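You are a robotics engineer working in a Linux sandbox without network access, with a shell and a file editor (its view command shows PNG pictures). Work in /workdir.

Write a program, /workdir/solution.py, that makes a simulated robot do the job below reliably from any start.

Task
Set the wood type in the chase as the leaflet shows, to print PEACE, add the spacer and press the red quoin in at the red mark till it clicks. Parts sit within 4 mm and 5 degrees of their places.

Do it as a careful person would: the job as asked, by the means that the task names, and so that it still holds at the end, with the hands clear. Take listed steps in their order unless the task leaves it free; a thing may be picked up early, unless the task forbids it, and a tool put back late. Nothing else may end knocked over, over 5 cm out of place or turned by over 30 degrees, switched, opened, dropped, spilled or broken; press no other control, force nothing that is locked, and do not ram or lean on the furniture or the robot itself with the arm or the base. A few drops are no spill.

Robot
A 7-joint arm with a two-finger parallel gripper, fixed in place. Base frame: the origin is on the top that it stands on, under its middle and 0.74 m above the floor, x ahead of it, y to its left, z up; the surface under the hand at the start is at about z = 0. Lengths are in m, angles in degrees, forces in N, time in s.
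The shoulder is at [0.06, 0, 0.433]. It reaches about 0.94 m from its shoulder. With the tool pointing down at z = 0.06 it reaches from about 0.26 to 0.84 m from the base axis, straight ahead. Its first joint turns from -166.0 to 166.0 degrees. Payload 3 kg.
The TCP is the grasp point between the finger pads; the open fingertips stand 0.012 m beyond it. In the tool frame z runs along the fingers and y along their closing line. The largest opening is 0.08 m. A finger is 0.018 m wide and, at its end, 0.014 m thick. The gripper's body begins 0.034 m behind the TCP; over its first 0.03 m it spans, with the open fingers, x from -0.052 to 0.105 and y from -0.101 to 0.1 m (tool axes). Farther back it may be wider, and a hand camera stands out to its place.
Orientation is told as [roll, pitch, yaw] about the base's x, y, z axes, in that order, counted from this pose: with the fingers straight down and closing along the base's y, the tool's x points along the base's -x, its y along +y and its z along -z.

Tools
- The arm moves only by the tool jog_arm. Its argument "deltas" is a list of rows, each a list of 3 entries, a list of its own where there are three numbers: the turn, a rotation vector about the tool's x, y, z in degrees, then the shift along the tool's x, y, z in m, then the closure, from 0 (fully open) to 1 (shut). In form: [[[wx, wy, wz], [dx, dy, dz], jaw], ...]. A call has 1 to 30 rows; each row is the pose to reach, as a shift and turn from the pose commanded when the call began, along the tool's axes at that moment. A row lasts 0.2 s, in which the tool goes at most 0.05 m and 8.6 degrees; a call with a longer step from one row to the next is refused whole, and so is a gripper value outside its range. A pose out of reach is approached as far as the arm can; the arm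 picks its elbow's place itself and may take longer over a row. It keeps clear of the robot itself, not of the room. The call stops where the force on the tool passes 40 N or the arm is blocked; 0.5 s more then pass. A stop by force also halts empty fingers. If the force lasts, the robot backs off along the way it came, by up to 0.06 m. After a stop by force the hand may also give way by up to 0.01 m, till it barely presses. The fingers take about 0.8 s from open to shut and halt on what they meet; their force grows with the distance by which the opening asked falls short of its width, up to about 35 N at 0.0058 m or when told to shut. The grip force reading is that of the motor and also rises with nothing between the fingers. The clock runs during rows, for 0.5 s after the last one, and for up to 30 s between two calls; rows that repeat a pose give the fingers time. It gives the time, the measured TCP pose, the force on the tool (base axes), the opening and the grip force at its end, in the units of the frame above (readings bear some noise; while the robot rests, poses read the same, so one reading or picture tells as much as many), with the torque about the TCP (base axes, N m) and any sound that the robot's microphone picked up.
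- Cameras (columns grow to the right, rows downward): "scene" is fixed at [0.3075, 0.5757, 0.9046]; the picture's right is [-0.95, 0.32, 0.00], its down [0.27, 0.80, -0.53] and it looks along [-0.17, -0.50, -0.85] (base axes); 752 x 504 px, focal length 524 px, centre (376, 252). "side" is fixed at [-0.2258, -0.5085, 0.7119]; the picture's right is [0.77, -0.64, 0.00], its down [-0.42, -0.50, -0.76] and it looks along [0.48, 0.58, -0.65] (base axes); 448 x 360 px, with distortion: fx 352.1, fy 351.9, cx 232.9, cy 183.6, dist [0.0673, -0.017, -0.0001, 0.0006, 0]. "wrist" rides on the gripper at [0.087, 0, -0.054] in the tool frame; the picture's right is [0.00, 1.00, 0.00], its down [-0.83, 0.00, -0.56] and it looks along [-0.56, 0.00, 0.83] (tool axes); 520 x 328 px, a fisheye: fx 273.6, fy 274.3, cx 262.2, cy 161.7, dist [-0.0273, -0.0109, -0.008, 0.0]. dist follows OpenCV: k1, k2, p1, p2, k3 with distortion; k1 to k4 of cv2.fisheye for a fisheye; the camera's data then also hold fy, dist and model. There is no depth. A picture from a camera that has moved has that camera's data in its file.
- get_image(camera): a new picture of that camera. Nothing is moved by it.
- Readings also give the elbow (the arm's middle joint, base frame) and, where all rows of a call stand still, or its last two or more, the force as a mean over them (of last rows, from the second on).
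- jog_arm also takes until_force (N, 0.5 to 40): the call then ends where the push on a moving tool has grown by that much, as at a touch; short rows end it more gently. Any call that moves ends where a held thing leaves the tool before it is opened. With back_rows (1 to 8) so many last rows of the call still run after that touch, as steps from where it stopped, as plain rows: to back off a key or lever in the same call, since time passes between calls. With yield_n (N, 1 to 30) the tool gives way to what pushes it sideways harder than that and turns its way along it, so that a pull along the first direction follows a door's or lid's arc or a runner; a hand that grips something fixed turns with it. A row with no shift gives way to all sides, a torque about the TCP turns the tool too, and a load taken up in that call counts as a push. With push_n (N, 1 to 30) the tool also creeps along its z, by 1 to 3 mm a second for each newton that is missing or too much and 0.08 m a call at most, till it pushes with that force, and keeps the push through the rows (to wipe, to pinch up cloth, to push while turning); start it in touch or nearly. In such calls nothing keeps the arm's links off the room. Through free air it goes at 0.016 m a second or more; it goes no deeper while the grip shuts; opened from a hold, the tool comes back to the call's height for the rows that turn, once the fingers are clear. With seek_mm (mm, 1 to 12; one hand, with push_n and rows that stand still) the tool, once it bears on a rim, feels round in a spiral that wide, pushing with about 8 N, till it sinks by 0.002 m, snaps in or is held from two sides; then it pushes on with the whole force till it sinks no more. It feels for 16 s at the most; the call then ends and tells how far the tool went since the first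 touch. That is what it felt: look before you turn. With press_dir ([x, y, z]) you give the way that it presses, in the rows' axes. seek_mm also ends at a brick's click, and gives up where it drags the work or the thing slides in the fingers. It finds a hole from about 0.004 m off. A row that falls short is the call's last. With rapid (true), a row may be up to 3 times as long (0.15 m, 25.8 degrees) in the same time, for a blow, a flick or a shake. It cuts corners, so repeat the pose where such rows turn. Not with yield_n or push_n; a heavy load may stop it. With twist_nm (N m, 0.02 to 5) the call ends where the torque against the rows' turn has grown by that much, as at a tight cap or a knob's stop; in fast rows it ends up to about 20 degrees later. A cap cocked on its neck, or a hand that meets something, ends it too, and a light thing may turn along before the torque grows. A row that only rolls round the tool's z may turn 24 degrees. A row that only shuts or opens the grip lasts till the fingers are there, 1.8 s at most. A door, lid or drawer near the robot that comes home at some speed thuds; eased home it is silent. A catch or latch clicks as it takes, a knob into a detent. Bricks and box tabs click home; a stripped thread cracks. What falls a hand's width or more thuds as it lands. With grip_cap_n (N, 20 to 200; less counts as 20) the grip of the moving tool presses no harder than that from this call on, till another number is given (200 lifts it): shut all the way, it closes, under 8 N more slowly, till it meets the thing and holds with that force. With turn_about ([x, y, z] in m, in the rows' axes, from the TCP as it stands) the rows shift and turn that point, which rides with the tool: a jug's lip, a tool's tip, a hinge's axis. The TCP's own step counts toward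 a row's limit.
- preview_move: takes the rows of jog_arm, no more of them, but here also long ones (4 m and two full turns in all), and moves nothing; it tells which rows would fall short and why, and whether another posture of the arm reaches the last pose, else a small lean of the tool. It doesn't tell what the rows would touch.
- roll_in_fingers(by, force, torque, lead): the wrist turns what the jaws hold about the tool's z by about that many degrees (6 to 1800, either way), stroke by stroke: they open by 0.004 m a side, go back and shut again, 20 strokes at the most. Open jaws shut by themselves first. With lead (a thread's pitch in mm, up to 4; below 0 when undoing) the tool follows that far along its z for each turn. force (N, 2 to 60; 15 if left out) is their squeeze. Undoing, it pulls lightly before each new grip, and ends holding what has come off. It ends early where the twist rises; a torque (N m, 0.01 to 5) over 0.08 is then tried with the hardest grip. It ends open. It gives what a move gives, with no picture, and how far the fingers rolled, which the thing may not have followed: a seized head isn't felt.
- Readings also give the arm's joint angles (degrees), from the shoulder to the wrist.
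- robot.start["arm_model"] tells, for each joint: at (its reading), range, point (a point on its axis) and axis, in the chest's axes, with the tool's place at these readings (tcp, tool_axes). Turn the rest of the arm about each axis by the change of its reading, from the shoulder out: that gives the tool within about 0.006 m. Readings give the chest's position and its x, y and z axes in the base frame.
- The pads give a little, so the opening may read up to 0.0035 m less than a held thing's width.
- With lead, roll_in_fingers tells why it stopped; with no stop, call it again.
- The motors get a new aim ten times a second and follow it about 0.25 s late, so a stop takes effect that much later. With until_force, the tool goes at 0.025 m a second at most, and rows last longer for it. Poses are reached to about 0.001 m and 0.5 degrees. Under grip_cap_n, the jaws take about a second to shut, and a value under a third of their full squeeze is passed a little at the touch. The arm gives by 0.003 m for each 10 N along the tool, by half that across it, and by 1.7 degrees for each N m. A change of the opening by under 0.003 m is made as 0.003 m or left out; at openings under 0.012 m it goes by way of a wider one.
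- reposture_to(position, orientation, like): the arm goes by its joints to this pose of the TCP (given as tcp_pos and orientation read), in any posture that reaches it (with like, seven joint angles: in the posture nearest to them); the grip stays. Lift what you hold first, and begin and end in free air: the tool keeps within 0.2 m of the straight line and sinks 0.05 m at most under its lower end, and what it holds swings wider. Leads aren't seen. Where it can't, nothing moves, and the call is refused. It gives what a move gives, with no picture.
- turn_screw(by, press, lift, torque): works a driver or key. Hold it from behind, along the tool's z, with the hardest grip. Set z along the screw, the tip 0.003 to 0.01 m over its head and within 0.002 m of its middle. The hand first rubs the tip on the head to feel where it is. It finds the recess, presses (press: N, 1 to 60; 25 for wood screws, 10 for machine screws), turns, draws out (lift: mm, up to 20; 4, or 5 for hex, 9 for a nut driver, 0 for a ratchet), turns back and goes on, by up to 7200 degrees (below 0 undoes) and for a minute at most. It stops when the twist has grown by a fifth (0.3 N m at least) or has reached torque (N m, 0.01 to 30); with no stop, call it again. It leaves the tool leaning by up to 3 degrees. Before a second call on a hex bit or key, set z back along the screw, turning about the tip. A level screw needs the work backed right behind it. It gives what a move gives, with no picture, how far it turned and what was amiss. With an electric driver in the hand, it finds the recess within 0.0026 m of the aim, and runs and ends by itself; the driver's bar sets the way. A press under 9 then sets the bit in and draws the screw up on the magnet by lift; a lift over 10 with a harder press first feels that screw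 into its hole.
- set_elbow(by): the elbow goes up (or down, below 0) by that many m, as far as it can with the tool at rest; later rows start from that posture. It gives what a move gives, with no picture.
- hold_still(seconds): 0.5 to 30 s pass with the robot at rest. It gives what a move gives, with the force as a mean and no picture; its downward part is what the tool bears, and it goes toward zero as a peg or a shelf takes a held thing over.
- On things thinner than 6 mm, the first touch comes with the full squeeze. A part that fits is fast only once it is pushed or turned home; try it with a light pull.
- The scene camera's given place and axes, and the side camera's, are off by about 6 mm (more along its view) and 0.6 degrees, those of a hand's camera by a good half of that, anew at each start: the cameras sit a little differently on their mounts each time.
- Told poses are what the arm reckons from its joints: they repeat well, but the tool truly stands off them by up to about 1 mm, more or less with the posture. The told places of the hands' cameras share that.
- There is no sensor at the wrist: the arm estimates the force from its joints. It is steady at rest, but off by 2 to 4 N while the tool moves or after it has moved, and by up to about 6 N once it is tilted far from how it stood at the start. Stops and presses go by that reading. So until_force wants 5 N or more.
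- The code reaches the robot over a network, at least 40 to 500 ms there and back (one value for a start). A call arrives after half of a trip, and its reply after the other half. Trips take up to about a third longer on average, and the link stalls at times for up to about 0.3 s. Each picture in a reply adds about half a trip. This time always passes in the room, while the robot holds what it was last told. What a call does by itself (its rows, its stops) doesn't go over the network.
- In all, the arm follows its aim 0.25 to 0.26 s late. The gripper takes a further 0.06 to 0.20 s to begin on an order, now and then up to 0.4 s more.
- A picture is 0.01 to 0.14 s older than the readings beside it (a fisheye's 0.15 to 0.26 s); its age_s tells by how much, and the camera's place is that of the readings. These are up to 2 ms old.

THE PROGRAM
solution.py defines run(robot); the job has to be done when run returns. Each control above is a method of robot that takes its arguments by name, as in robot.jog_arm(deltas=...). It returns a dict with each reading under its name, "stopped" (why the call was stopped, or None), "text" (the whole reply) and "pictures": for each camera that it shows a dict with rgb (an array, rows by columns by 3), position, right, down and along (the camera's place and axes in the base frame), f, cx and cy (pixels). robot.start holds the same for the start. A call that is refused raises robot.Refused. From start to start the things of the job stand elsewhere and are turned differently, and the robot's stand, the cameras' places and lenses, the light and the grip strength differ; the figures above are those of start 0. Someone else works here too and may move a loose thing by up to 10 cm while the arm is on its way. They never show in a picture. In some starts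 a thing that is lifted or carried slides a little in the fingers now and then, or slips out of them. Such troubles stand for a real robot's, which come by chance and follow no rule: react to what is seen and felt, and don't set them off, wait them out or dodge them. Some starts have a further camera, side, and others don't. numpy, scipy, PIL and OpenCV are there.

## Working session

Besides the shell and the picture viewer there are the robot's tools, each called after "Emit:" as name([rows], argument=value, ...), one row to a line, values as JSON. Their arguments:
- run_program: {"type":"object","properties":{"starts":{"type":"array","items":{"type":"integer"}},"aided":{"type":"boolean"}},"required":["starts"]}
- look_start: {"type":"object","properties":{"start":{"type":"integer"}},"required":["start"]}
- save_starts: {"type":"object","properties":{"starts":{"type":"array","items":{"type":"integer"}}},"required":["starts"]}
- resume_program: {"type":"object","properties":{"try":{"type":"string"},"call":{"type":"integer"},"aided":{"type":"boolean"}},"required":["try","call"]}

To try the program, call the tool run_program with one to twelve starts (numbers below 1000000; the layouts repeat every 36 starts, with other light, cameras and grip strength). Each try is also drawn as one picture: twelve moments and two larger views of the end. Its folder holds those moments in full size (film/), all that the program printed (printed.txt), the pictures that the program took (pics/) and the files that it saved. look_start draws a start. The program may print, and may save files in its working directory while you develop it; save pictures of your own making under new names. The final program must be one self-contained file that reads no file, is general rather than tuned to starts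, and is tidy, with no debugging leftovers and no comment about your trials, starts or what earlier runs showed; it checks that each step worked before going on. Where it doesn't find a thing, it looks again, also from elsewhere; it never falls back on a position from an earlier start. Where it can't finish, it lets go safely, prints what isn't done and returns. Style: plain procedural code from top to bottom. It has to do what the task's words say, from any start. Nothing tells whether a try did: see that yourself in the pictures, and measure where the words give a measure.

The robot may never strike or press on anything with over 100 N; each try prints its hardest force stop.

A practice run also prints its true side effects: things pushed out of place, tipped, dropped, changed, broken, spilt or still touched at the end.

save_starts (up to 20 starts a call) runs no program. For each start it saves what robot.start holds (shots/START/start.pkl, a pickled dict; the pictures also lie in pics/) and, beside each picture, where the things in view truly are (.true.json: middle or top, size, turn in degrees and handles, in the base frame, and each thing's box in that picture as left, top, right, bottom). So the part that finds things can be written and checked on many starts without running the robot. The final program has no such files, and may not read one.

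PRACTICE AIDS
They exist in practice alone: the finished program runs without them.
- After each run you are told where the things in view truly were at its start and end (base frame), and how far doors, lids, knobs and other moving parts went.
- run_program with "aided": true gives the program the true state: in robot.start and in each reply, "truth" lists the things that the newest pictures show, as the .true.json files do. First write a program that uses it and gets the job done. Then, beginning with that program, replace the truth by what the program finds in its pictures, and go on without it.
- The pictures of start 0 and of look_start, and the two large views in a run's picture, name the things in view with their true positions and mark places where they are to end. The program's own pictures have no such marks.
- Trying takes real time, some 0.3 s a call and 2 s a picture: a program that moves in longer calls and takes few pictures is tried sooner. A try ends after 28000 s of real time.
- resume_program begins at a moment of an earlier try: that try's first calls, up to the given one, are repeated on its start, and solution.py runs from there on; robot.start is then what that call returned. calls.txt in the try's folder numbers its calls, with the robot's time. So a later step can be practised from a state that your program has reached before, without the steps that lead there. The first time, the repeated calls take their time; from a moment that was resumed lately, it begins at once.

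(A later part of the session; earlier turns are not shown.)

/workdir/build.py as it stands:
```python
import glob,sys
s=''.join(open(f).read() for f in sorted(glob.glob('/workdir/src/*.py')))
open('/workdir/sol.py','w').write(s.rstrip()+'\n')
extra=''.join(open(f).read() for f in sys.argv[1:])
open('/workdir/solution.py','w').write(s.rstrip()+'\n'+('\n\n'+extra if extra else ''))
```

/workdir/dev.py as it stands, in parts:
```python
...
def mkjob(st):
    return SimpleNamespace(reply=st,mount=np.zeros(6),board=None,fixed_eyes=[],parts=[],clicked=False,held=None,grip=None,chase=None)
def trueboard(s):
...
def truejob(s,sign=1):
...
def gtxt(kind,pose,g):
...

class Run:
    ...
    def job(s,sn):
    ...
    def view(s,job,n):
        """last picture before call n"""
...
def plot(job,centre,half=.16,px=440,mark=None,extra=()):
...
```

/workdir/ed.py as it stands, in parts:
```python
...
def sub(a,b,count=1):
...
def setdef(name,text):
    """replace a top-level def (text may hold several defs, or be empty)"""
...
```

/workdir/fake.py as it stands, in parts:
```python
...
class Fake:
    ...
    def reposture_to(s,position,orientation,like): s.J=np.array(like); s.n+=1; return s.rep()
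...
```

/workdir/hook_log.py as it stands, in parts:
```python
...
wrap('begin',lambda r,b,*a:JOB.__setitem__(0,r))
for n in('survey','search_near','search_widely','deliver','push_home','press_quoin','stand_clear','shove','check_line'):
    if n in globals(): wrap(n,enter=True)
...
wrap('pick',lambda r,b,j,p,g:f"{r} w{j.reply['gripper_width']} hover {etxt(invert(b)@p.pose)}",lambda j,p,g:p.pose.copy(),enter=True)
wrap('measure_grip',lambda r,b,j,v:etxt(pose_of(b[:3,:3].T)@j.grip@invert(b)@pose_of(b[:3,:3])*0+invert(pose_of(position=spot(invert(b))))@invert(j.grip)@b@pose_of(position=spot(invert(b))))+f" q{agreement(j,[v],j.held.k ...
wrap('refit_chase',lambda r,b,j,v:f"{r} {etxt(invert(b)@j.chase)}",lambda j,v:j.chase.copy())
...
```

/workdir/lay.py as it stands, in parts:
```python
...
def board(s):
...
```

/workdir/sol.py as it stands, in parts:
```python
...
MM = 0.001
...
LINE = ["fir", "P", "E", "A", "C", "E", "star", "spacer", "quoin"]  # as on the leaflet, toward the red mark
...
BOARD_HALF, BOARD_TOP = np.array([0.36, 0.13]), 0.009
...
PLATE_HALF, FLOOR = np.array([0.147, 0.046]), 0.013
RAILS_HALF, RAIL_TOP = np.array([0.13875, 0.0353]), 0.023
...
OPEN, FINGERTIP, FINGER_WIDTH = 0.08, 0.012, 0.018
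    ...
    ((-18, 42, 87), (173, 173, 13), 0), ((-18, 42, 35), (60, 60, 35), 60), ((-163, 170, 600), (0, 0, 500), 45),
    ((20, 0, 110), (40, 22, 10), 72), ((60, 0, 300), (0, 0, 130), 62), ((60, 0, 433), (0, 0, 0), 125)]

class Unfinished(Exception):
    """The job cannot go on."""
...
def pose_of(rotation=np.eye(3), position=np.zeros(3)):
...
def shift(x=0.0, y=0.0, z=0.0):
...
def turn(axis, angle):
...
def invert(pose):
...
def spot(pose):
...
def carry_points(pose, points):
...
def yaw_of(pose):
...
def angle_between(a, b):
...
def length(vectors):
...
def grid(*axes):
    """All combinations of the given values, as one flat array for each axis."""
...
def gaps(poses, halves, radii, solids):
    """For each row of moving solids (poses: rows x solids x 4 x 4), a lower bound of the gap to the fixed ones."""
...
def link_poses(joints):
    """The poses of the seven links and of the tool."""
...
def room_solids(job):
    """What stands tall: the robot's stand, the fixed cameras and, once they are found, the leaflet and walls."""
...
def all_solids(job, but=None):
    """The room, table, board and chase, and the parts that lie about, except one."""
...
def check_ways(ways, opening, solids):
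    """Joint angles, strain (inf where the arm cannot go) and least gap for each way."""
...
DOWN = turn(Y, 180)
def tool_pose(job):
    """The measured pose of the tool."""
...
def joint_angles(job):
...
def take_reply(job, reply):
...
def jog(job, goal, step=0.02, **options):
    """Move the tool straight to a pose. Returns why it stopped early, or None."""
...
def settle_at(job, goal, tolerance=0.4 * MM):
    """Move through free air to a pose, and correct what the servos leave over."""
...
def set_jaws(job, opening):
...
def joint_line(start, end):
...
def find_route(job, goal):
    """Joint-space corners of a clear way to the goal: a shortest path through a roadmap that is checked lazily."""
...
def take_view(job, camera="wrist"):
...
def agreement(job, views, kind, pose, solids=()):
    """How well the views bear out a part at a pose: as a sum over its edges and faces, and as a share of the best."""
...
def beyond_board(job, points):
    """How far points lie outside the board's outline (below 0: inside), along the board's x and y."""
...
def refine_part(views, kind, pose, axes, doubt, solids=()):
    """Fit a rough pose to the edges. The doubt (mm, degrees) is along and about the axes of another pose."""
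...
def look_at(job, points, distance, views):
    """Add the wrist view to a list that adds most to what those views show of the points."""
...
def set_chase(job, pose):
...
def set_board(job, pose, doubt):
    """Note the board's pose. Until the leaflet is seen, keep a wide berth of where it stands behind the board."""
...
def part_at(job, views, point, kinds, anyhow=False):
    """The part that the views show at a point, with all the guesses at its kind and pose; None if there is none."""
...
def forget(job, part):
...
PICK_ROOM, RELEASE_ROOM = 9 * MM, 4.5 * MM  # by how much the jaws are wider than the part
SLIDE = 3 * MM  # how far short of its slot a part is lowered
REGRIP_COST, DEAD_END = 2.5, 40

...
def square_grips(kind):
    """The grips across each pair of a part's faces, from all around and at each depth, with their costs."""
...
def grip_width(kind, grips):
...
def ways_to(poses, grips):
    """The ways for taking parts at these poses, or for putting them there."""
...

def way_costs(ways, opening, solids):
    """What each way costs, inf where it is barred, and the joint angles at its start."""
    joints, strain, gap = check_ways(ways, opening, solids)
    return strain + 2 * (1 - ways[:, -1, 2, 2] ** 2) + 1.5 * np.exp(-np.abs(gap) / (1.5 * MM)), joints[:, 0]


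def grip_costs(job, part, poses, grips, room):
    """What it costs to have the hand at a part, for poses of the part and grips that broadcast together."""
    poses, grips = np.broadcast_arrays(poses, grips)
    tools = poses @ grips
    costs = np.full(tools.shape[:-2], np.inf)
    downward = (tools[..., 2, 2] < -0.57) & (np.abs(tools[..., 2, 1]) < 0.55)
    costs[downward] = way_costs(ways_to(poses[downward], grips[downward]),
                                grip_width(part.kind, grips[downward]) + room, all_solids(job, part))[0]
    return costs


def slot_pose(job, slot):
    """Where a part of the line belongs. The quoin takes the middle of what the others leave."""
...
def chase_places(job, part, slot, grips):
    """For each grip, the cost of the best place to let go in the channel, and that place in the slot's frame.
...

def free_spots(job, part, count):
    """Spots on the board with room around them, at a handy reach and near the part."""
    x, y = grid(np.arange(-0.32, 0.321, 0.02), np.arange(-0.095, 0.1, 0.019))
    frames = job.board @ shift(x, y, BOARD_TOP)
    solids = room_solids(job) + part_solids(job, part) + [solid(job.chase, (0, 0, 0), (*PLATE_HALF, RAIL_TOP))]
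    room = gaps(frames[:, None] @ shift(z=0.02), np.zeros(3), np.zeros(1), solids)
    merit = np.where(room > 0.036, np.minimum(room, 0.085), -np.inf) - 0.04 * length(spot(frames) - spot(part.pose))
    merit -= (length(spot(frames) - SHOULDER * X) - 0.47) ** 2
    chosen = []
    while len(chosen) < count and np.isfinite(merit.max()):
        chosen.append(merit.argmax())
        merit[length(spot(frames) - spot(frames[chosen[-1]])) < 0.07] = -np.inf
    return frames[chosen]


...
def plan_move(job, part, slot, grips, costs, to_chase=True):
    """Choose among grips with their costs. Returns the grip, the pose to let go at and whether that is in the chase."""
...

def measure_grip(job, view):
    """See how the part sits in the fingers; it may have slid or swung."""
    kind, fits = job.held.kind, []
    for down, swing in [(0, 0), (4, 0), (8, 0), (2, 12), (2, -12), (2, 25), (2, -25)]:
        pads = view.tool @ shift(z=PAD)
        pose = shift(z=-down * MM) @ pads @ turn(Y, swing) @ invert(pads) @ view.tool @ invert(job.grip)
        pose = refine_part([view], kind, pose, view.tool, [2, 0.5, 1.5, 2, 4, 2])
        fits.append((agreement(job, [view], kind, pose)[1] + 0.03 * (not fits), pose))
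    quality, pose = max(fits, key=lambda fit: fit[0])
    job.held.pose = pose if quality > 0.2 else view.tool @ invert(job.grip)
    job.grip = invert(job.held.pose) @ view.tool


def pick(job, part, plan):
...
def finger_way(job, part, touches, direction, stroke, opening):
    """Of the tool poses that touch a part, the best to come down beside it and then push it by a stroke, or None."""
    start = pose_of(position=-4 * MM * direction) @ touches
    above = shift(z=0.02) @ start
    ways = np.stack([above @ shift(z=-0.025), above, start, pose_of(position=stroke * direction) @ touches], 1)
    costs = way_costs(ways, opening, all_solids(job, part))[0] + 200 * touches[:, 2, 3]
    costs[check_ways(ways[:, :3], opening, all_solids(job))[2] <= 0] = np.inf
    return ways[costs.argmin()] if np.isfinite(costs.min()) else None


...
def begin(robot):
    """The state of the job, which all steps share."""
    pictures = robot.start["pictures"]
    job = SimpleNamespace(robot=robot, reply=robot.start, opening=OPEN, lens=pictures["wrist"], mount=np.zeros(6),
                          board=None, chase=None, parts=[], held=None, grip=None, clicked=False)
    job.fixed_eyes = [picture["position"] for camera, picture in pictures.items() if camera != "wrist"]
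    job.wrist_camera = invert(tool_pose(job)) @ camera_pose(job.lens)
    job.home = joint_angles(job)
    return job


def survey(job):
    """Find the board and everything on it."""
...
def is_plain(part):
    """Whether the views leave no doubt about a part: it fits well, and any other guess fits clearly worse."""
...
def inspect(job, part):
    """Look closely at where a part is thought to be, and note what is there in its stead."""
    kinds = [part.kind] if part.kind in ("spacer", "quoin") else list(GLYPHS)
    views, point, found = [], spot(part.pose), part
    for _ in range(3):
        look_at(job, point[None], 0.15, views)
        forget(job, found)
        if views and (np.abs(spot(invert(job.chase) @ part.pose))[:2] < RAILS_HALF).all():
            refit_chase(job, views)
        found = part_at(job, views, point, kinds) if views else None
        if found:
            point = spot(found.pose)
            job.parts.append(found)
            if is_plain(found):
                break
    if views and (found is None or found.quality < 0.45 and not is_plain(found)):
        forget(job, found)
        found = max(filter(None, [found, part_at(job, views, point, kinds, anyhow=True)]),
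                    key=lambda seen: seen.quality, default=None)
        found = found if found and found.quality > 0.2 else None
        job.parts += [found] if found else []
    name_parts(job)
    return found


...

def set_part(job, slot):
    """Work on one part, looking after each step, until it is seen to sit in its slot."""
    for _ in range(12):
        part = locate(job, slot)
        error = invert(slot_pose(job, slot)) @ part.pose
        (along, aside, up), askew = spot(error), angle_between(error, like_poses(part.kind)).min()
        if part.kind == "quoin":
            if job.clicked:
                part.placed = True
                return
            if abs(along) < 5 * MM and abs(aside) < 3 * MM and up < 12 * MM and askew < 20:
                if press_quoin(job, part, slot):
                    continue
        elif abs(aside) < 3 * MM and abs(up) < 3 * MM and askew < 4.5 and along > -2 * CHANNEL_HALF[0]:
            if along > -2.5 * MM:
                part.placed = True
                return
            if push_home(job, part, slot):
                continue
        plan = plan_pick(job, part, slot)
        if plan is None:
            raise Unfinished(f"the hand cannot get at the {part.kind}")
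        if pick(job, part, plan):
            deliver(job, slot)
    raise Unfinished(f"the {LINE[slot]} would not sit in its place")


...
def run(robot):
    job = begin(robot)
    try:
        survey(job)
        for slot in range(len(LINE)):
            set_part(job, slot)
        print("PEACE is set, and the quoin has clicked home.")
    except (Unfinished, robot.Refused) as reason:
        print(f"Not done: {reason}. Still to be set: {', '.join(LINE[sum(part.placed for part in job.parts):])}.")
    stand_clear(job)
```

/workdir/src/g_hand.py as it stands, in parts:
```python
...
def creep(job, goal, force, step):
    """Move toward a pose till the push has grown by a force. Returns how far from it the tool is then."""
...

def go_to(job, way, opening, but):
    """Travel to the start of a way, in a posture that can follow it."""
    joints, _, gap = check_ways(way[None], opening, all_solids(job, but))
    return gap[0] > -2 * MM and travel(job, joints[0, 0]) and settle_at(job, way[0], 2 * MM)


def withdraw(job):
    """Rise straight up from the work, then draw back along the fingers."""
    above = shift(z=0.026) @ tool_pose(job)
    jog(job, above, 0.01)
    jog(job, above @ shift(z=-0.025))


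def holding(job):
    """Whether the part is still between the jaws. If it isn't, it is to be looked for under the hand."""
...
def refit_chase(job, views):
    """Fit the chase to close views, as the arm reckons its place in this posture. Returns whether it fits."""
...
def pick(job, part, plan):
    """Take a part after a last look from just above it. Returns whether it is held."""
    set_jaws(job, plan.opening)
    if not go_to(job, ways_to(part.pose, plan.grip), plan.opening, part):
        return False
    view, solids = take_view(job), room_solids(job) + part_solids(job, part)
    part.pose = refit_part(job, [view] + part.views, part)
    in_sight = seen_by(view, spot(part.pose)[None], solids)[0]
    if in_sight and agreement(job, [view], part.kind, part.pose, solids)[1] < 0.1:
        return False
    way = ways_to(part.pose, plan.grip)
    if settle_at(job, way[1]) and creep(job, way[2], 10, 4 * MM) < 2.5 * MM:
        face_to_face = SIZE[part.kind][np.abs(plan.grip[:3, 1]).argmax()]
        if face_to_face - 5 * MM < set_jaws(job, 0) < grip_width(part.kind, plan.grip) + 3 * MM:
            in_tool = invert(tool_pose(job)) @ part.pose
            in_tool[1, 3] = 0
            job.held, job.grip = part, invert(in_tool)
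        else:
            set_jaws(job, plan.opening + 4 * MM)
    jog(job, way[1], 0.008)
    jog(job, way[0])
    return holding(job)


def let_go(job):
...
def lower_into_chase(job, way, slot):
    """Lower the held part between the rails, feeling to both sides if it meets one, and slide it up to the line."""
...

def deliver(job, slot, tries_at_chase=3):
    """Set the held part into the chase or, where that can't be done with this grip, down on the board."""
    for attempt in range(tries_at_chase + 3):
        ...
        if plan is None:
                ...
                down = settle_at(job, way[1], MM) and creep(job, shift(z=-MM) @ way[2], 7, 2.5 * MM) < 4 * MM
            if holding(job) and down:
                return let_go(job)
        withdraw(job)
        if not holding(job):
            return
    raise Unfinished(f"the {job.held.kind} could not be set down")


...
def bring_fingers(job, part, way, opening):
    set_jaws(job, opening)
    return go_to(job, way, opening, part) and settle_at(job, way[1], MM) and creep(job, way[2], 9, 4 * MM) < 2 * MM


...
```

```bash
cd /workdir && cp -r src src_ctx3 && cat > e1.py <<'E'
from ed import *
sub('''((20, 0, 110), (40, 22, 10), 72), ((60, 0, 300), (0, 0, 130), 62)''','''((20, 0, 110), (40, 22, 10), 97), ((60, 0, 300), (0, 0, 130), 90)''')
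setdef('travel','''
def change_posture(job, joints):
    """Move by the joints. Close to its own body the robot refuses that, so the same way is jogged. Returns any stop."""
    tool = link_poses(joints)[7]
    angles = Rotation.from_matrix((tool @ DOWN)[:3, :3]).as_euler("xyz", degrees=True)
    try:
        return take_reply(job, job.robot.reposture_to(position=spot(tool).tolist(), orientation=angles.tolist(),
                                                      like=joints.tolist()))
    except job.robot.Refused:
        return any(jog(job, pose, until_force=15) for pose in link_poses(joint_line(joint_angles(job), joints))[1:, 7])


def travel(job, goal):
    """Go to a posture by a clear way, in short legs. Returns whether the arm got there."""
    route = find_route(job, goal)
    if route is None:
        return False
    for start, end in zip(route, route[1:]):
        legs = int(np.ceil((np.abs(end - start) / [35, 30, 35, 35, 50, 50, 100]).max()))
        for joints in np.linspace(start, end, legs + 1)[1:]:
            if change_posture(job, joints) or length(spot(tool_pose(job)) - spot(link_poses(joints)[7])) > 0.01:
                return False
    return True
''')
setdef('measure_grip','''
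def measure_grip(job, view):
    """See how the part sits in the fingers; it may have slid."""
    kind, expected, fits = job.held.kind, view.tool @ invert(job.grip), []
    for slid, way in [(0, 0)] + list(zip(*grid(np.array([3, 6, 9]) * MM, [-40, 0, 40]))):
        start = pose_of(position=slid * (view.tool @ turn(Y, way))[:3, 2]) @ expected
        pose = refine_part([view], kind, start, view.tool, [0.4, 0.3, 0.4, 1, 0.6, 1])
        quality = agreement(job, [view], kind, pose)[1]
        if quality > 0.2:
            fits.append((quality - 40 * length(spot(pose) - spot(expected)), pose))
    job.held.pose = max(fits, key=lambda fit: fit[0], default=(0, expected))[1]
    job.grip = invert(job.held.pose) @ view.tool
''')
setdef('way_costs','''
def way_costs(job, ways, opening, but):
    """What each way costs: inf where it is barred, and more where the hand has failed before."""
    _, strain, gap = check_ways(ways, opening, all_solids(job, but))
    costs = strain + 2 * (1 - ways[:, -1, 2, 2] ** 2) + 1.5 * np.exp(-np.abs(gap) / (1.5 * MM))
    for failed in job.failed:
        costs += 3 * (length(spot(ways[:, -1]) - spot(failed)) < 0.012) * (angle_between(ways[:, -1], failed) < 10)
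    return costs
''')
sub('''    costs[downward] = way_costs(ways_to(poses[downward], grips[downward]),
                                grip_width(part.kind, grips[downward]) + room, all_solids(job, part))[0]''','''    costs[downward] = way_costs(job, ways_to(poses[downward], grips[downward]),
                                grip_width(part.kind, grips[downward]) + room, part)''')
sub('way_costs(ways, opening, all_solids(job, part))[0] + 200','way_costs(job, ways, opening, part) + 200')
sub('''held=None, grip=None, clicked=False)''','''held=None, grip=None, failed=[], clicked=False)''')
E
python3 e1.py && sed -i 's/clicked=False,held=None/clicked=False,failed=[],held=None/' dev.py && python3 build.py hook_log.py && time python3 t4.py
```

```text
0 14s fir:y-0>x-22[3,3] P:x-22[19,3] E:y-8>x-22[19,3] A:x-0>x22[19,3] C:x-22[19,3] E:x-15[19,3] star:x-8[19,1] spacer:x-0[18,1] quoin:y52[-0,3]
1 7s fir:x-0[3,3] P:y-0 E:y-30>y-0 A:y-0 C:x-11>y-0 E:x52>y0 star:y-0 spacer:y7[3,3] quoin:y8>y45>y7
2 8s fir:y-0 P:y-8>y-0 E:y-0 A:x15>y-0 C:y-0 E:x-22>y7 star:y1[3,3] spacer:x-4[18,5] quoin:y-30>y-30>x15[-0,11]
3 2s fir:x15 P:y9 E:y-0 A:y-2 C:y-0 E:y25[3,5] star:y-0 spacer:y-2[3,3] quoin:y45>y-0
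4 6s fir:y-0 P:x-8>y-0 E:y-0 A:x-0>y-0 C:x-16>y-0 E:y17>y-0 star:y-0 spacer:y-1[3,3] quoin:y-23>y-15
5 3s fir:x-0 P:x-9>y-0 E:y13 A:y-0 C:y-0 E:y-0 star:y-0 spacer:y-4 quoin:y-34>y-0
6 4s fir:y-0 P:y-0 E:y-0 A:y21>y-0 C:y-4[3,3] E:y-0 star:x-7>y-0 spacer:y9[3,3] quoin:y45>y-0
7 3s fir:x-0 P:y-0 E:y-15 A:y-0 C:x7[19,1] E:y-0 star:x-8>y-0 spacer:y-8[3,5] quoin:y-30>y-0
8 7s fir:x-7[3,3] P:x-7>y-0 E:y-0 A:y4 C:y22[3,3] E:y38>y-8 star:y-22[3,3] spacer:x15[18,3] quoin:y12>y-30>x15[-0,11]
9 4s fir:x-3 P:x3>y-0 E:y-0 A:y-0 C:y-0 E:y-0 star:y-0 spacer:y-0 quoin:z-0>y52>y-0
10 5s fir:x-11[3,3] P:y15[3,3] E:x-22>y15[3,3] A:y7 C:y8[3,7] E:y-23>y-0 star:y-0 spacer:y8 quoin:y-29>y-0
11 3s fir:y-0 P:y-0 E:y-0 A:y-0 C:y-0 E:y-0 star:y-0 spacer:y7[3,3] quoin:y52>y-0
12 5s fir:x-0 P:y-0 E:y7 A:y-10 C:y-0 E:y-8 star:x7>y22[3,3] spacer:x15[18,3] quoin:y-30>x15[-0,11]
13 5s fir:x19 P:y-0>y-38>y-0 E:y22>y0 A:x23>y-0 C:x18[19,1] E:y15 star:y-0 spacer:y-0 quoin:y52[-0,5]
14 9s fir:x22[3,3] P:x15[19,3] E:x15[19,3] A:x-8[19,1] C:x-0[19,1] E:y13 star:y-0 spacer:y-0 quoin:z-15>y45>y-0
15 2s fir:x14 P:y-0 E:y-0 A:x15>y-0 C:y-0 E:y30[3,3] star:y-0 spacer:y-0 quoin:y45>y-0
16 2s fir:x-0 P:y-0 E:y-0 A:y-0 C:y-0 E:y-0 star:y-15 spacer:y-8[3,3] quoin:y52[-0,7]
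17 5s fir:x6 P:y-0 E:y-0 A:y-0 C:x-0[19,1] E:y-22[3,3] star:y10 spacer:z-22>x37>y-0 quoin:z-0>y-30>y-0
18 3s fir:y-0 P:y-0 E:y-0 A:y-0 C:y-0 E:x-15>y-0 star:y-0 spacer:y12[3,3] quoin:y45>y-0
19 5s fir:x-0 P:y-0 E:y22>y-0 A:x-26>y-0 C:y-0 E:y-0 star:x-7>y-0 spacer:y22[3,5] quoin:y7>y45>y-0
20 4s fir:y-0 P:x-7>y-0 E:x7[19,1] A:x-22>y-0 C:y-0 E:y-0 star:y-8 spacer:y-15[3,3] quoin:y45>y-15
21 9s fir:x-0 P:x-8>y-0 E:y-0 A:x-26>y-0 C:y-0 E:z-8>y37>y-8 star:x-0>y22[3,3] spacer:x15[18,3] quoin:y-26>x15[-0,11]
22 4s fir:x-0 P:y-0 E:y-0 A:y-0 C:y-0 E:y7 star:x-11>y-0 spacer:y-23>y-0 quoin:y52[-0,7]
23 3s fir:y-0 P:y-0 E:y-0 A:x-15>y-0 C:y-0 E:y20 star:y-0 spacer:y-0 quoin:y45>y-0
24 6s fir:y-0 P:y-0 E:y-0 A:x40>y-0 C:y-0 E:y-0 star:x14[19,1] spacer:z45>x37>y-0 quoin:z23>y-30>y-0
25 23s fir:x-0>x7 P:y-8>y7 E:y22[3,3] A:y-9[3,3] C:y-11>y30[3,3] E:x52[19,1] star:x-0>x52[19,1] spacer:x7>x-0>y-0>y-0>y-0>LOOP quoin:y-23>y-0>y-0>y-0>y-0>LOOP
26 3s fir:x-0 P:y-0 E:y7[3,3] A:y-0 C:y-0 E:y-15 star:y-0 spacer:y-0 quoin:z-0>y52>y-0
27 3s fir:y12 P:y-0 E:y-0 A:y-0 C:y-0 E:y-0 star:y-0 spacer:y22[3,5] quoin:y20>y45>y-0
28 3s fir:y-0 P:y-0 E:y5 A:y-0 C:y-0 E:y-0 star:y-0 spacer:y45>y-0 quoin:y48>y7
29 3s fir:x-0 P:y-0 E:y-0 A:y-0 C:y-3 E:y-22[3,3] star:y19 spacer:y15[3,3] quoin:y-0>y52[-0,7]
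30 3s fir:y-0 P:y-0 E:x43>y-0 A:y1 C:y7 E:y15[3,3] star:y22[3,3] spacer:y30[3,5] quoin:y-23>y30[-0,3]
31 2s fir:x-0 P:y-0 E:y-0 A:y-0 C:y-0 E:y-0 star:y-0 spacer:y-1 quoin:y45>y-0
32 3s fir:y-0>x0 P:x-0[19,1] E:y7 A:y-0 C:y-0 E:y32>y0 star:y-0 spacer:y22[3,5] quoin:y45>y-0
33 4s fir:x-0 P:x-8>y-0 E:y-8 A:x7[19,1] C:y-0 E:y-7 star:y-0 spacer:y-0 quoin:z7>y45>y-0
34 24s fir:y7 P:x-0>y7 E:x-0>y22[3,3] A:y-0>y22[3,3] C:y30[3,3] E:x6>x52[19,1] star:x-7>x52[19,1] spacer:x7>x-0>y-0>y-0>y-0>LOOP quoin:y-0>y-0>y-0>y-0>y-0>LOOP
35 5s fir:y0>x-0 P:y34>y-0 E:y-0 A:x7[19,1] C:y-17>y0 E:y-8[3,5] star:y-0 spacer:y-0 quoin:z-0>y52[-0,7]
real	1m48.016s
user	3m10.684s
sys	0m7.159s
```

```bash
cd /workdir && grep "set_part\|plan_pick" runs/018_start0/log.txt | cut -c1-100 | paste -sd' ' | sed 's/set_part/\n/g' | cut -c1-220; cat > t6.py <<'E'
from dev import *
ims=[]
for s in (0,14,25,34):
    job=truejob(s); ims.append(plot(job,spot(job.board),.45,500)); print(s,spot(job.chase),yaw_of(job.chase))
cv2.imwrite('v/a.png',np.vstack([np.hstack(ims[:2]),np.hstack(ims[2:])]))
E
python3 t6.py
```

```text
 #44 fir  plan_pick: y -0->-0 board [-388.8, 102.0, -4.0] c5.0  plan_pick: x 30->30 chase [-3.0, -0.0, 3.0] c2.4 
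 #104 P  plan_pick: x 22->22 chase [-19.0, 0.0, 3.0] c6.4 
 #151 E  plan_pick: y -8->-8 board [-331.9, 102.6, -4.1] c9.1  plan_pick: x -22->-22 chase [-19.0, -0.0, 3.0] c6.3 
 #253 A  plan_pick: x -0->-0 board [-302.5, 101.8, -4.4] c8.8  plan_pick: x 22->22 chase [-19.0, 0.0, 3.0] c6.0 
 #328 C  plan_pick: x 22->22 chase [-19.0, 0.0, 3.0] c6.8 
 #398 E  plan_pick: x -22->-22 chase [-19.0, 0.0, 3.0] c6.0 
 #455 star  plan_pick: x -8->-8 chase [-19.0, -0.0, 1.0] c5.4 
 #507 spacer  plan_pick: y 45->45 chase [-17.7, 0.0, 7.0] c8.3 
 #572 quoin  plan_pick: y -0->-0 board [-164.9, 102.1, -6.4] c17.3  plan_pick: y -0->-0 board [-164.9, 102.1, -6.4] c17.3  plan_pick: y -30->44 board [-164.9, 102.1, -2.1] c8.3  plan_pick: x -8->-8 chase [0.0, 0.0, 7.0] 
0 [0.232 0.088 0.   ] -90.0
14 [0.232 0.188 0.   ] -90.0
25 [0.243 0.085 0.   ] -45.0
34 [0.243 0.085 0.   ] -45.0
```

View /workdir/v/a.png

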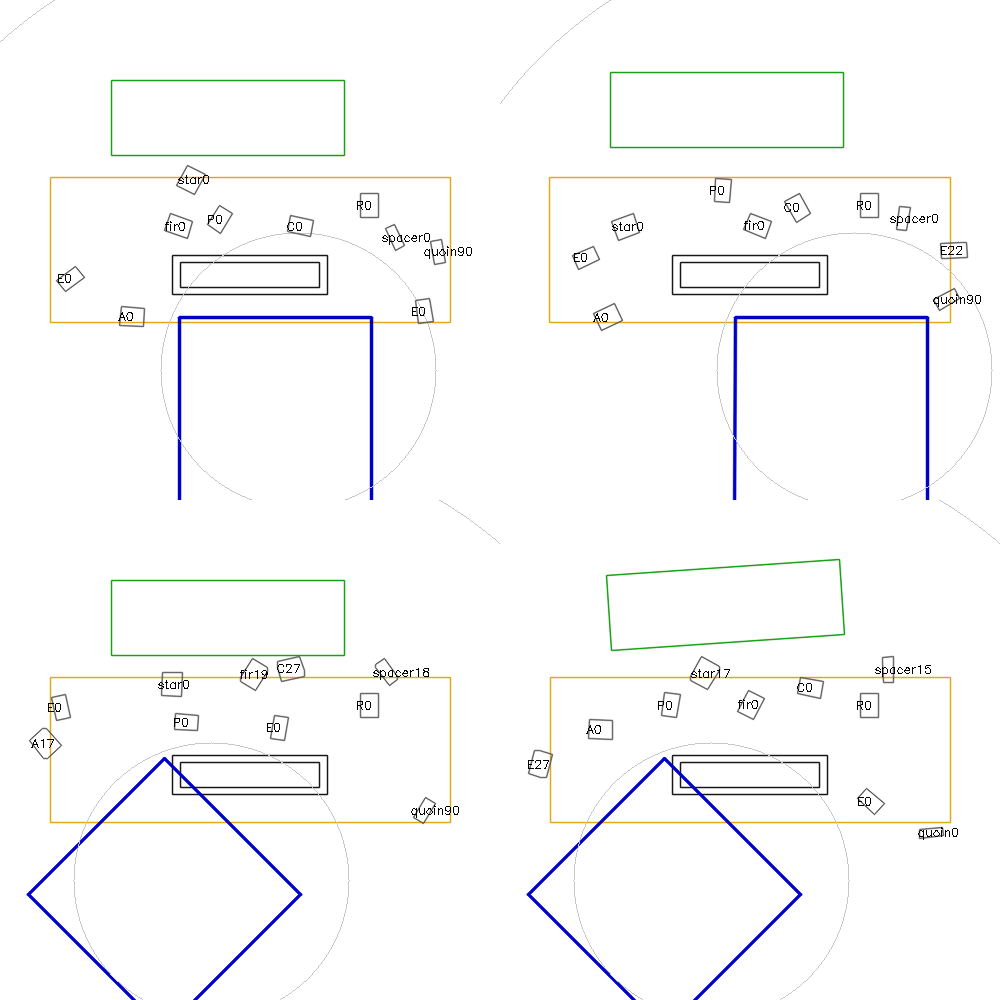

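```bash
cd /workdir && cat > t6.py <<'E'
from dev import *
job=truejob(25); b0=job.board; L=job.leaflet
for dx,dy in [(0,0),(15,15),(20,20),(25,25),(30,30),(30,0),(45,0),(60,0),(80,0),(100,0),(0,30),(0,40),(40,20),(20,30)]:
    job.parts=[]; set_board(job,b0@shift(dx*MM,dy*MM),.004); job.leaflet=L; out=[]
    for slot,kind in enumerate(LINE):
        part=SimpleNamespace(kind=kind,pose=slot_pose(job,slot),placed=True)
        if slot>=4:
            g,c=square_grips(kind); cost,pl=chase_places(job,part,slot,g); i=(cost+c).argmin(); d=spot(pl[i])*1000
            out.append(f"{kind}:{gtxt(kind,part.pose@pl[i],g[i])}[{-d[0]:.0f},{d[2]:.0f}]{(cost+c)[i]:.1f}")
        job.parts.append(part)
    print(dx,dy,*out)
E
python3 t6.py
```

```text
0 0 C:y30[3,3]3.5 E:x52[19,1]9.4 star:x52[19,1]9.4 spacer:y-0[3,1]inf quoin:y-0[-0,1]inf
15 15 C:y-22[3,3]2.9 E:y30[3,3]3.5 star:x45[19,5]8.0 spacer:x45[18,7]8.4 quoin:x45[-0,13]5.6
20 20 C:y22[3,3]2.7 E:y30[3,3]3.3 star:y37[3,5]4.2 spacer:x37[18,5]7.6 quoin:x-38[-0,13]5.0
25 25 C:y22[3,3]2.6 E:y30[3,3]3.3 star:y30[3,3]3.5 spacer:x37[18,5]7.6 quoin:x37[-0,13]4.9
30 30 C:y15[3,3]2.3 E:y-22[3,3]2.8 star:y30[3,3]3.4 spacer:x30[18,5]6.8 quoin:x-30[-0,13]4.3
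30 0 C:y30[3,3]3.2 E:y30[3,3]3.5 star:x52[19,1]9.4 spacer:y-0[3,1]inf quoin:x52[-0,11]7.6
45 0 C:y-22[3,3]2.7 E:y30[3,3]3.3 star:y37[3,5]4.0 spacer:y-0[3,1]inf quoin:x52[-0,11]7.6
60 0 C:y-22[3,3]2.5 E:y-22[3,3]3.0 star:y30[3,3]3.5 spacer:y-0[3,1]inf quoin:x52[-0,11]7.6
80 0 C:y15[3,3]2.0 E:y-22[3,3]2.6 star:y30[3,3]3.3 spacer:y30[3,5]4.1 quoin:x37[-0,11]5.5
100 0 C:y7[3,1]1.6 E:y15[3,3]2.2 star:y-22[3,3]2.7 spacer:y30[3,5]3.7 quoin:y30[-0,3]3.5
0 30 C:y-22[3,3]2.8 E:y30[3,3]3.4 star:x30[19,3]6.4 spacer:x30[18,5]6.8 quoin:x30[-0,13]4.3
0 40 C:y-22[3,3]2.7 E:y30[3,3]3.3 star:y37[3,5]4.0 spacer:x22[18,5]6.4 quoin:x22[-0,11]3.9
40 20 C:y-22[3,3]2.5 E:y22[3,3]2.8 star:y30[3,3]3.4 spacer:x37[18,5]7.6 quoin:x-38[-0,13]5.0
20 30 C:y-22[3,3]2.6 E:y22[3,3]2.9 star:y30[3,3]3.5 spacer:x30[18,5]6.8 quoin:x30[-0,13]4.3
```

```bash
cd /workdir && cat > e2.py <<'E'
from ed import *
sub('''def free_spots(job, part, count):''','''def slid(job, move):
    """The job as it would stand with the board and all the parts moved by a step."""
    after, move = SimpleNamespace(**vars(job)), shift(*move)
    after.board, after.chase = move @ job.board, move @ job.chase
    after.parts = [SimpleNamespace(kind=part.kind, pose=move @ part.pose) for part in job.parts]
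    return after


def setting_cost(job, slot, move):
    """What it costs at best to put a slot's part in once the board has moved, inf if the hand has no room for it."""
    after, (grips, costs) = slid(job, move), square_grips(LINE[slot])
    after.parts = [moved for moved, part in zip(after.parts, job.parts) if part.placed]
    if gaps((after.board @ shift(z=BOARD_TOP / 2))[None, None], np.r_[BOARD_HALF, 0], 0, room_solids(job)[-1:]) < 0:
        return np.inf
    return (costs + chase_places(after, SimpleNamespace(kind=LINE[slot]), slot, grips)[0]).min()


def free_spots(job, part, count):''')
sub('''    return gap[0] > -2 * MM and travel(job, joints[0, 0]) and settle_at(job, way[0], 2 * MM)
''','''    return noted(job, way, gap[0] > -2 * MM and travel(job, joints[0, 0]) and settle_at(job, way[0], 2 * MM))


def come_down(job, way):
    """Go on from the start of a way down to its work, feeling for anything in between."""
    return noted(job, way, settle_at(job, way[1]) and creep(job, way[2], 10, 4 * MM) < 2.5 * MM)
''')
sub('''def go_to(job, way, opening, but):''','''def noted(job, way, worked):
    """Pass on whether a step along a way worked. If it didn't, later plans prefer other ways."""
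    if not worked:
        job.failed.append(way[-1])
    return worked


def go_to(job, way, opening, but):''')
sub('''    if settle_at(job, way[1]) and creep(job, way[2], 10, 4 * MM) < 2.5 * MM:
        face''','''    if come_down(job, way):
        face''')
sub('''        if face_to_face - 5 * MM < set_jaws(job, 0) < grip_width(part.kind, plan.grip) + 3 * MM:''',
'''        if noted(job, way, face_to_face - 5 * MM < set_jaws(job, 0) < grip_width(part.kind, plan.grip) + 3 * MM):''')
sub('''            if holding(job) and down:
                return let_go(job)
        withdraw(job)
        if not holding(job):
            return
''','''        withdraw(job)
''')
setdef('deliver','''
def deliver(job, slot, tries_at_chase=4):
    """Set the held part into the chase or, where that can't be done with this grip, down on the board."""
    for attempt in range(tries_at_chase + 3):
        plan = plan_move(job, job.held, slot, job.grip[None], np.zeros(1), attempt < tries_at_chase)
        if plan is None:
            break
        place, opening = invert(job.chase) @ plan.place, grip_width(job.held.kind, job.grip) + RELEASE_ROOM
        way = ways_to(plan.place, job.grip)
        arrived = go_to(job, way, opening, job.held) and noted(job, way, settle_at(job, way[1], MM))
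        view = take_view(job)
        if not holding(job):
            return
        measure_grip(job, view)
        if not arrived:
            continue
        aligned = not plan.in_chase or refit_chase(job, [view])
        way = ways_to(job.chase @ place, job.grip)
        down = aligned and check_ways(way[None], opening, all_solids(job))[2][0] > -1.5 * MM
        down = down and (lower_into_chase(job, way, slot) if plan.in_chase else lower_onto_board(job, way))
        if holding(job) and noted(job, way, down):
            return let_go(job)
        withdraw(job)
        if not holding(job):
            return
    raise Unfinished(f"the {job.held.kind} could not be set down")
''')
sub('''def deliver(job''','''def lower_onto_board(job, way):
    return settle_at(job, way[1], MM) and creep(job, shift(z=-MM) @ way[2], 7, 2.5 * MM) < 4 * MM


def deliver(job''')
sub('''    return go_to(job, way, opening, part) and settle_at(job, way[1], MM) and creep(job, way[2], 9, 4 * MM) < 2 * MM''',
'''    return go_to(job, way, opening, part) and come_down(job, way)''')
sub('''    withdraw(job)
    return True


# ---------------------------------------------------------------- the job''','''XX''') if 0 else None
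s=open('src/g_hand.py').read()
s+='''def slide_board(job, goal):
    """Take the chase by its rails and draw it to a point, and the board with it, looking after each pull."""
    x, yaw, tilt = grid(np.arange(-0.1, 0.11, 0.02), [0, 180], [-15, -7.5, 0, 7.5, 15])
    grips = shift(x, 0, FLOOR + 2.5 * MM + FINGERTIP + np.abs(tilt) * 0.15 * MM) @ turn(Z, yaw) @ DOWN @ turn(Y, tilt)
    for _ in range(4):
        views = []
        for _ in range(2):
            look_at(job, carry_points(job.chase, np.outer([-1, 0, 1], X * 0.1)), 0.2, views)
        if not views or not refit_chase(job, views):
            survey(job)
        move = (goal - spot(job.chase))[:2]
        if length(move) < 2.5 * MM:
            return
        costs = 10 * np.abs(x) + sum(way_costs(state, ways_to(state.chase, grips), OPEN, None)
                                     for state in (job, slid(job, move)))
        if not np.isfinite(costs.min()):
            break
        way = ways_to(job.chase, grips[costs.argmin()])
        if bring_fingers(job, None, way, OPEN) and set_jaws(job, 0) > 2 * RAILS_HALF[1] - 5 * MM:
            start = tool_pose(job)
            jog(job, shift(*move) @ start, 2 * MM)
            moved = shift(*(spot(tool_pose(job)) - spot(start))[:2])
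            for part in job.parts:
                if not part.placed and beyond_board(job, spot(part.pose)[None]).max() < 0:
                    part.pose = moved @ part.pose
            job.board = moved @ job.board
            set_chase(job, moved @ job.chase)
        set_jaws(job, OPEN)
        withdraw(job)
    raise Unfinished("the board could not be slid")


'''
open('src/g_hand.py','w').write(s)
sub('''    if views and (found is None or found.quality < 0.45 and not is_plain(found)):
        forget(job, found)
        found = max(filter(None, [found, part_at(job, views, point, kinds, anyhow=True)]),
                    key=lambda seen: seen.quality, default=None)
        found = found if found and found.quality > 0.2 else None
        job.parts += [found] if found else []
''','''    if views and (found is None or found.quality < 0.45 and not is_plain(found)):
        forget(job, found)
        leaning = part_at(job, views, point, kinds, anyhow=True)
        if leaning and leaning.quality > (found.quality + 0.12 if found else 0.25):
            found = leaning
        job.parts += [found] if found else []
''')
sub('''def set_part(job, slot):''','''def make_room(job, slot):
    """Where the robot's pedestal overhangs a slot, slide the board a little way out from under it."""
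    if np.isfinite(setting_cost(job, slot, np.zeros(2))):
        return
    moves = (job.board @ turn(Z, np.arange(0, 360, 45)))[:, :2, 0] * BOARD_SLIDE
    costs = [sum(setting_cost(job, later, move) for later in range(slot, len(LINE))) for move in moves]
    if not np.isfinite(min(costs)):
        raise Unfinished(f"the hand has no room to put the {LINE[slot]} in")
    slide_board(job, spot(job.chase) + np.r_[moves[np.argmin(costs)], 0])


def set_part(job, slot):''')
sub('''REGRIP_COST, DEAD_END = 2.5, 40''','''BOARD_SLIDE = 36 * MM
REGRIP_COST, DEAD_END = 2.5, 40''')
sub('''        for slot in range(len(LINE)):
            set_part(job, slot)
''','''        origin = spot(job.chase)
        for slot in range(len(LINE)):
            make_room(job, slot)
            set_part(job, slot)
        if length(spot(job.chase) - origin) > 6 * MM:
            slide_board(job, origin)
''')
E
python3 e2.py && sed -i "s/'shove','check_line'/'slide_board','check_line'/" hook_log.py && python3 build.py hook_log.py && cat > t6.py <<'E'
from dev import *
for s in (25,34):
    job=truejob(s)
    for slot,kind in enumerate(LINE):
        part=min([p for p in job.parts if p.kind==kind and not p.placed],key=lambda p:length(spot(p.pose)-spot(job.chase)))
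        t=time.time(); c=setting_cost(job,slot,np.zeros(2)); print(kind,round(c,1),round(time.time()-t,2),end='; ')
        if not np.isfinite(c):
            moves = (job.board @ turn(Z, np.arange(0, 360, 45)))[:, :2, 0] * BOARD_SLIDE
            print([round(sum(setting_cost(job, later, move) for later in range(slot, len(LINE))),1) for move in moves],time.time()-t)
            x, yaw, tilt = grid(np.arange(-0.1, 0.11, 0.02), [0, 180], [-15, -7.5, 0, 7.5, 15])
            grips = shift(x, 0, FLOOR + 2.5 * MM + FINGERTIP + np.abs(tilt) * 0.15 * MM) @ turn(Z, yaw) @ DOWN @ turn(Y, tilt)
            costs = 10 * np.abs(x) + sum(way_costs(state, ways_to(state.chase, grips), OPEN, None) for state in (job, slid(job, moves[1])))
            print([(round(x[i],2),yaw[i],tilt[i],round(costs[i],1)) for i in np.argsort(costs)[:4]]); break
        part.pose=slot_pose(job,slot); part.placed=True
E
python3 t6.py | sed 's/np.float64//g;s/np.int64//g'
```

```text
fir 1.4 0.19; P 1.9 0.24; E 2.5 0.29; A 3.0 0.31; C 3.5 0.37; E 9.4 0.44; star 9.4 0.32; spacer inf 0.48; [(inf), (10.8), (8.3), (11.6), (inf), (inf), (inf), (inf)] 7.655873775482178
[((0.1), (180), (-15.0), (2.7)), ((0.1), (0), (15.0), (2.7)), ((0.08), (180), (-15.0), (2.7)), ((0.08), (0), (15.0), (2.7))]
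fir 1.4 0.16; P 1.9 0.19; E 2.5 0.26; A 3.0 0.32; C 3.5 0.36; E 9.4 0.4; star 9.4 0.34; spacer inf 0.51; [(inf), (10.8), (8.3), (11.6), (inf), (inf), (inf), (inf)] 7.629550218582153
[((0.1), (180), (-15.0), (2.7)), ((0.1), (0), (15.0), (2.7)), ((0.08), (180), (-15.0), (2.7)), ((0.08), (0), (15.0), (2.7))]
```

```bash
cd /workdir && cat > e3.py <<'E'
from ed import *
sub('''    if gaps((after.board @ shift(z=BOARD_TOP / 2))[None, None], np.r_[BOARD_HALF, 0], 0, room_solids(job)[-1:]) < 0:
        return np.inf
    return (costs + chase_places(after, SimpleNamespace(kind=LINE[slot]), slot, grips)[0]).min()
''','''    to_leaflet = gaps(after.board[None, None], np.r_[BOARD_HALF, BOARD_TOP], 0, room_solids(job)[-1:])[0]
    costs = costs + chase_places(after, SimpleNamespace(kind=LINE[slot]), slot, grips)[0]
    return costs.min() + max(8 - to_leaflet / MM, 0)
''')
sub("costs = 10 * np.abs(x) + sum(","costs = 40 * np.abs(x) + sum(")
sub("np.arange(0, 360, 45)))[:, :2, 0] * BOARD_SLIDE","np.arange(0, 360, 30)))[:, :2, 0] * BOARD_SLIDE")
E
python3 e3.py;python3 build.py hook_log.py;  sed -i 's/360, 45/360, 30/;s/10 \* np.abs/40 * np.abs/;s/moves\[1\]/moves[2]/' t6.py; python3 t6.py | sed 's/np.float64//g;s/np.int64//g'
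```

```text
fir 1.4 0.17; P 1.9 0.21; E 2.5 0.24; A 3.0 0.3; C 3.5 0.37; E 9.4 0.41; star 9.4 0.32; spacer inf 0.5; [(inf), (12.0), (15.7), (24.3), (15.7), (13.4), (inf), (inf), (inf), (inf), (inf), (inf)] 10.75076699256897
[((0.06), (0), (15.0), (4.6)), ((0.06), (180), (-15.0), (4.6)), ((0.08), (180), (-15.0), (5.1)), ((0.08), (0), (15.0), (5.1))]
fir 1.4 0.18; P 1.9 0.23; E 2.5 0.28; A 3.0 0.33; C 3.5 0.39; E 9.4 0.46; star 9.4 0.36; spacer inf 0.5; [(inf), (12.0), (9.4), (8.3), (9.4), (13.4), (inf), (inf), (inf), (inf), (inf), (inf)] 10.981247663497925
[((0.06), (0), (15.0), (4.6)), ((0.06), (180), (-15.0), (4.6)), ((0.08), (180), (-15.0), (5.1)), ((0.08), (0), (15.0), (5.1))]
```

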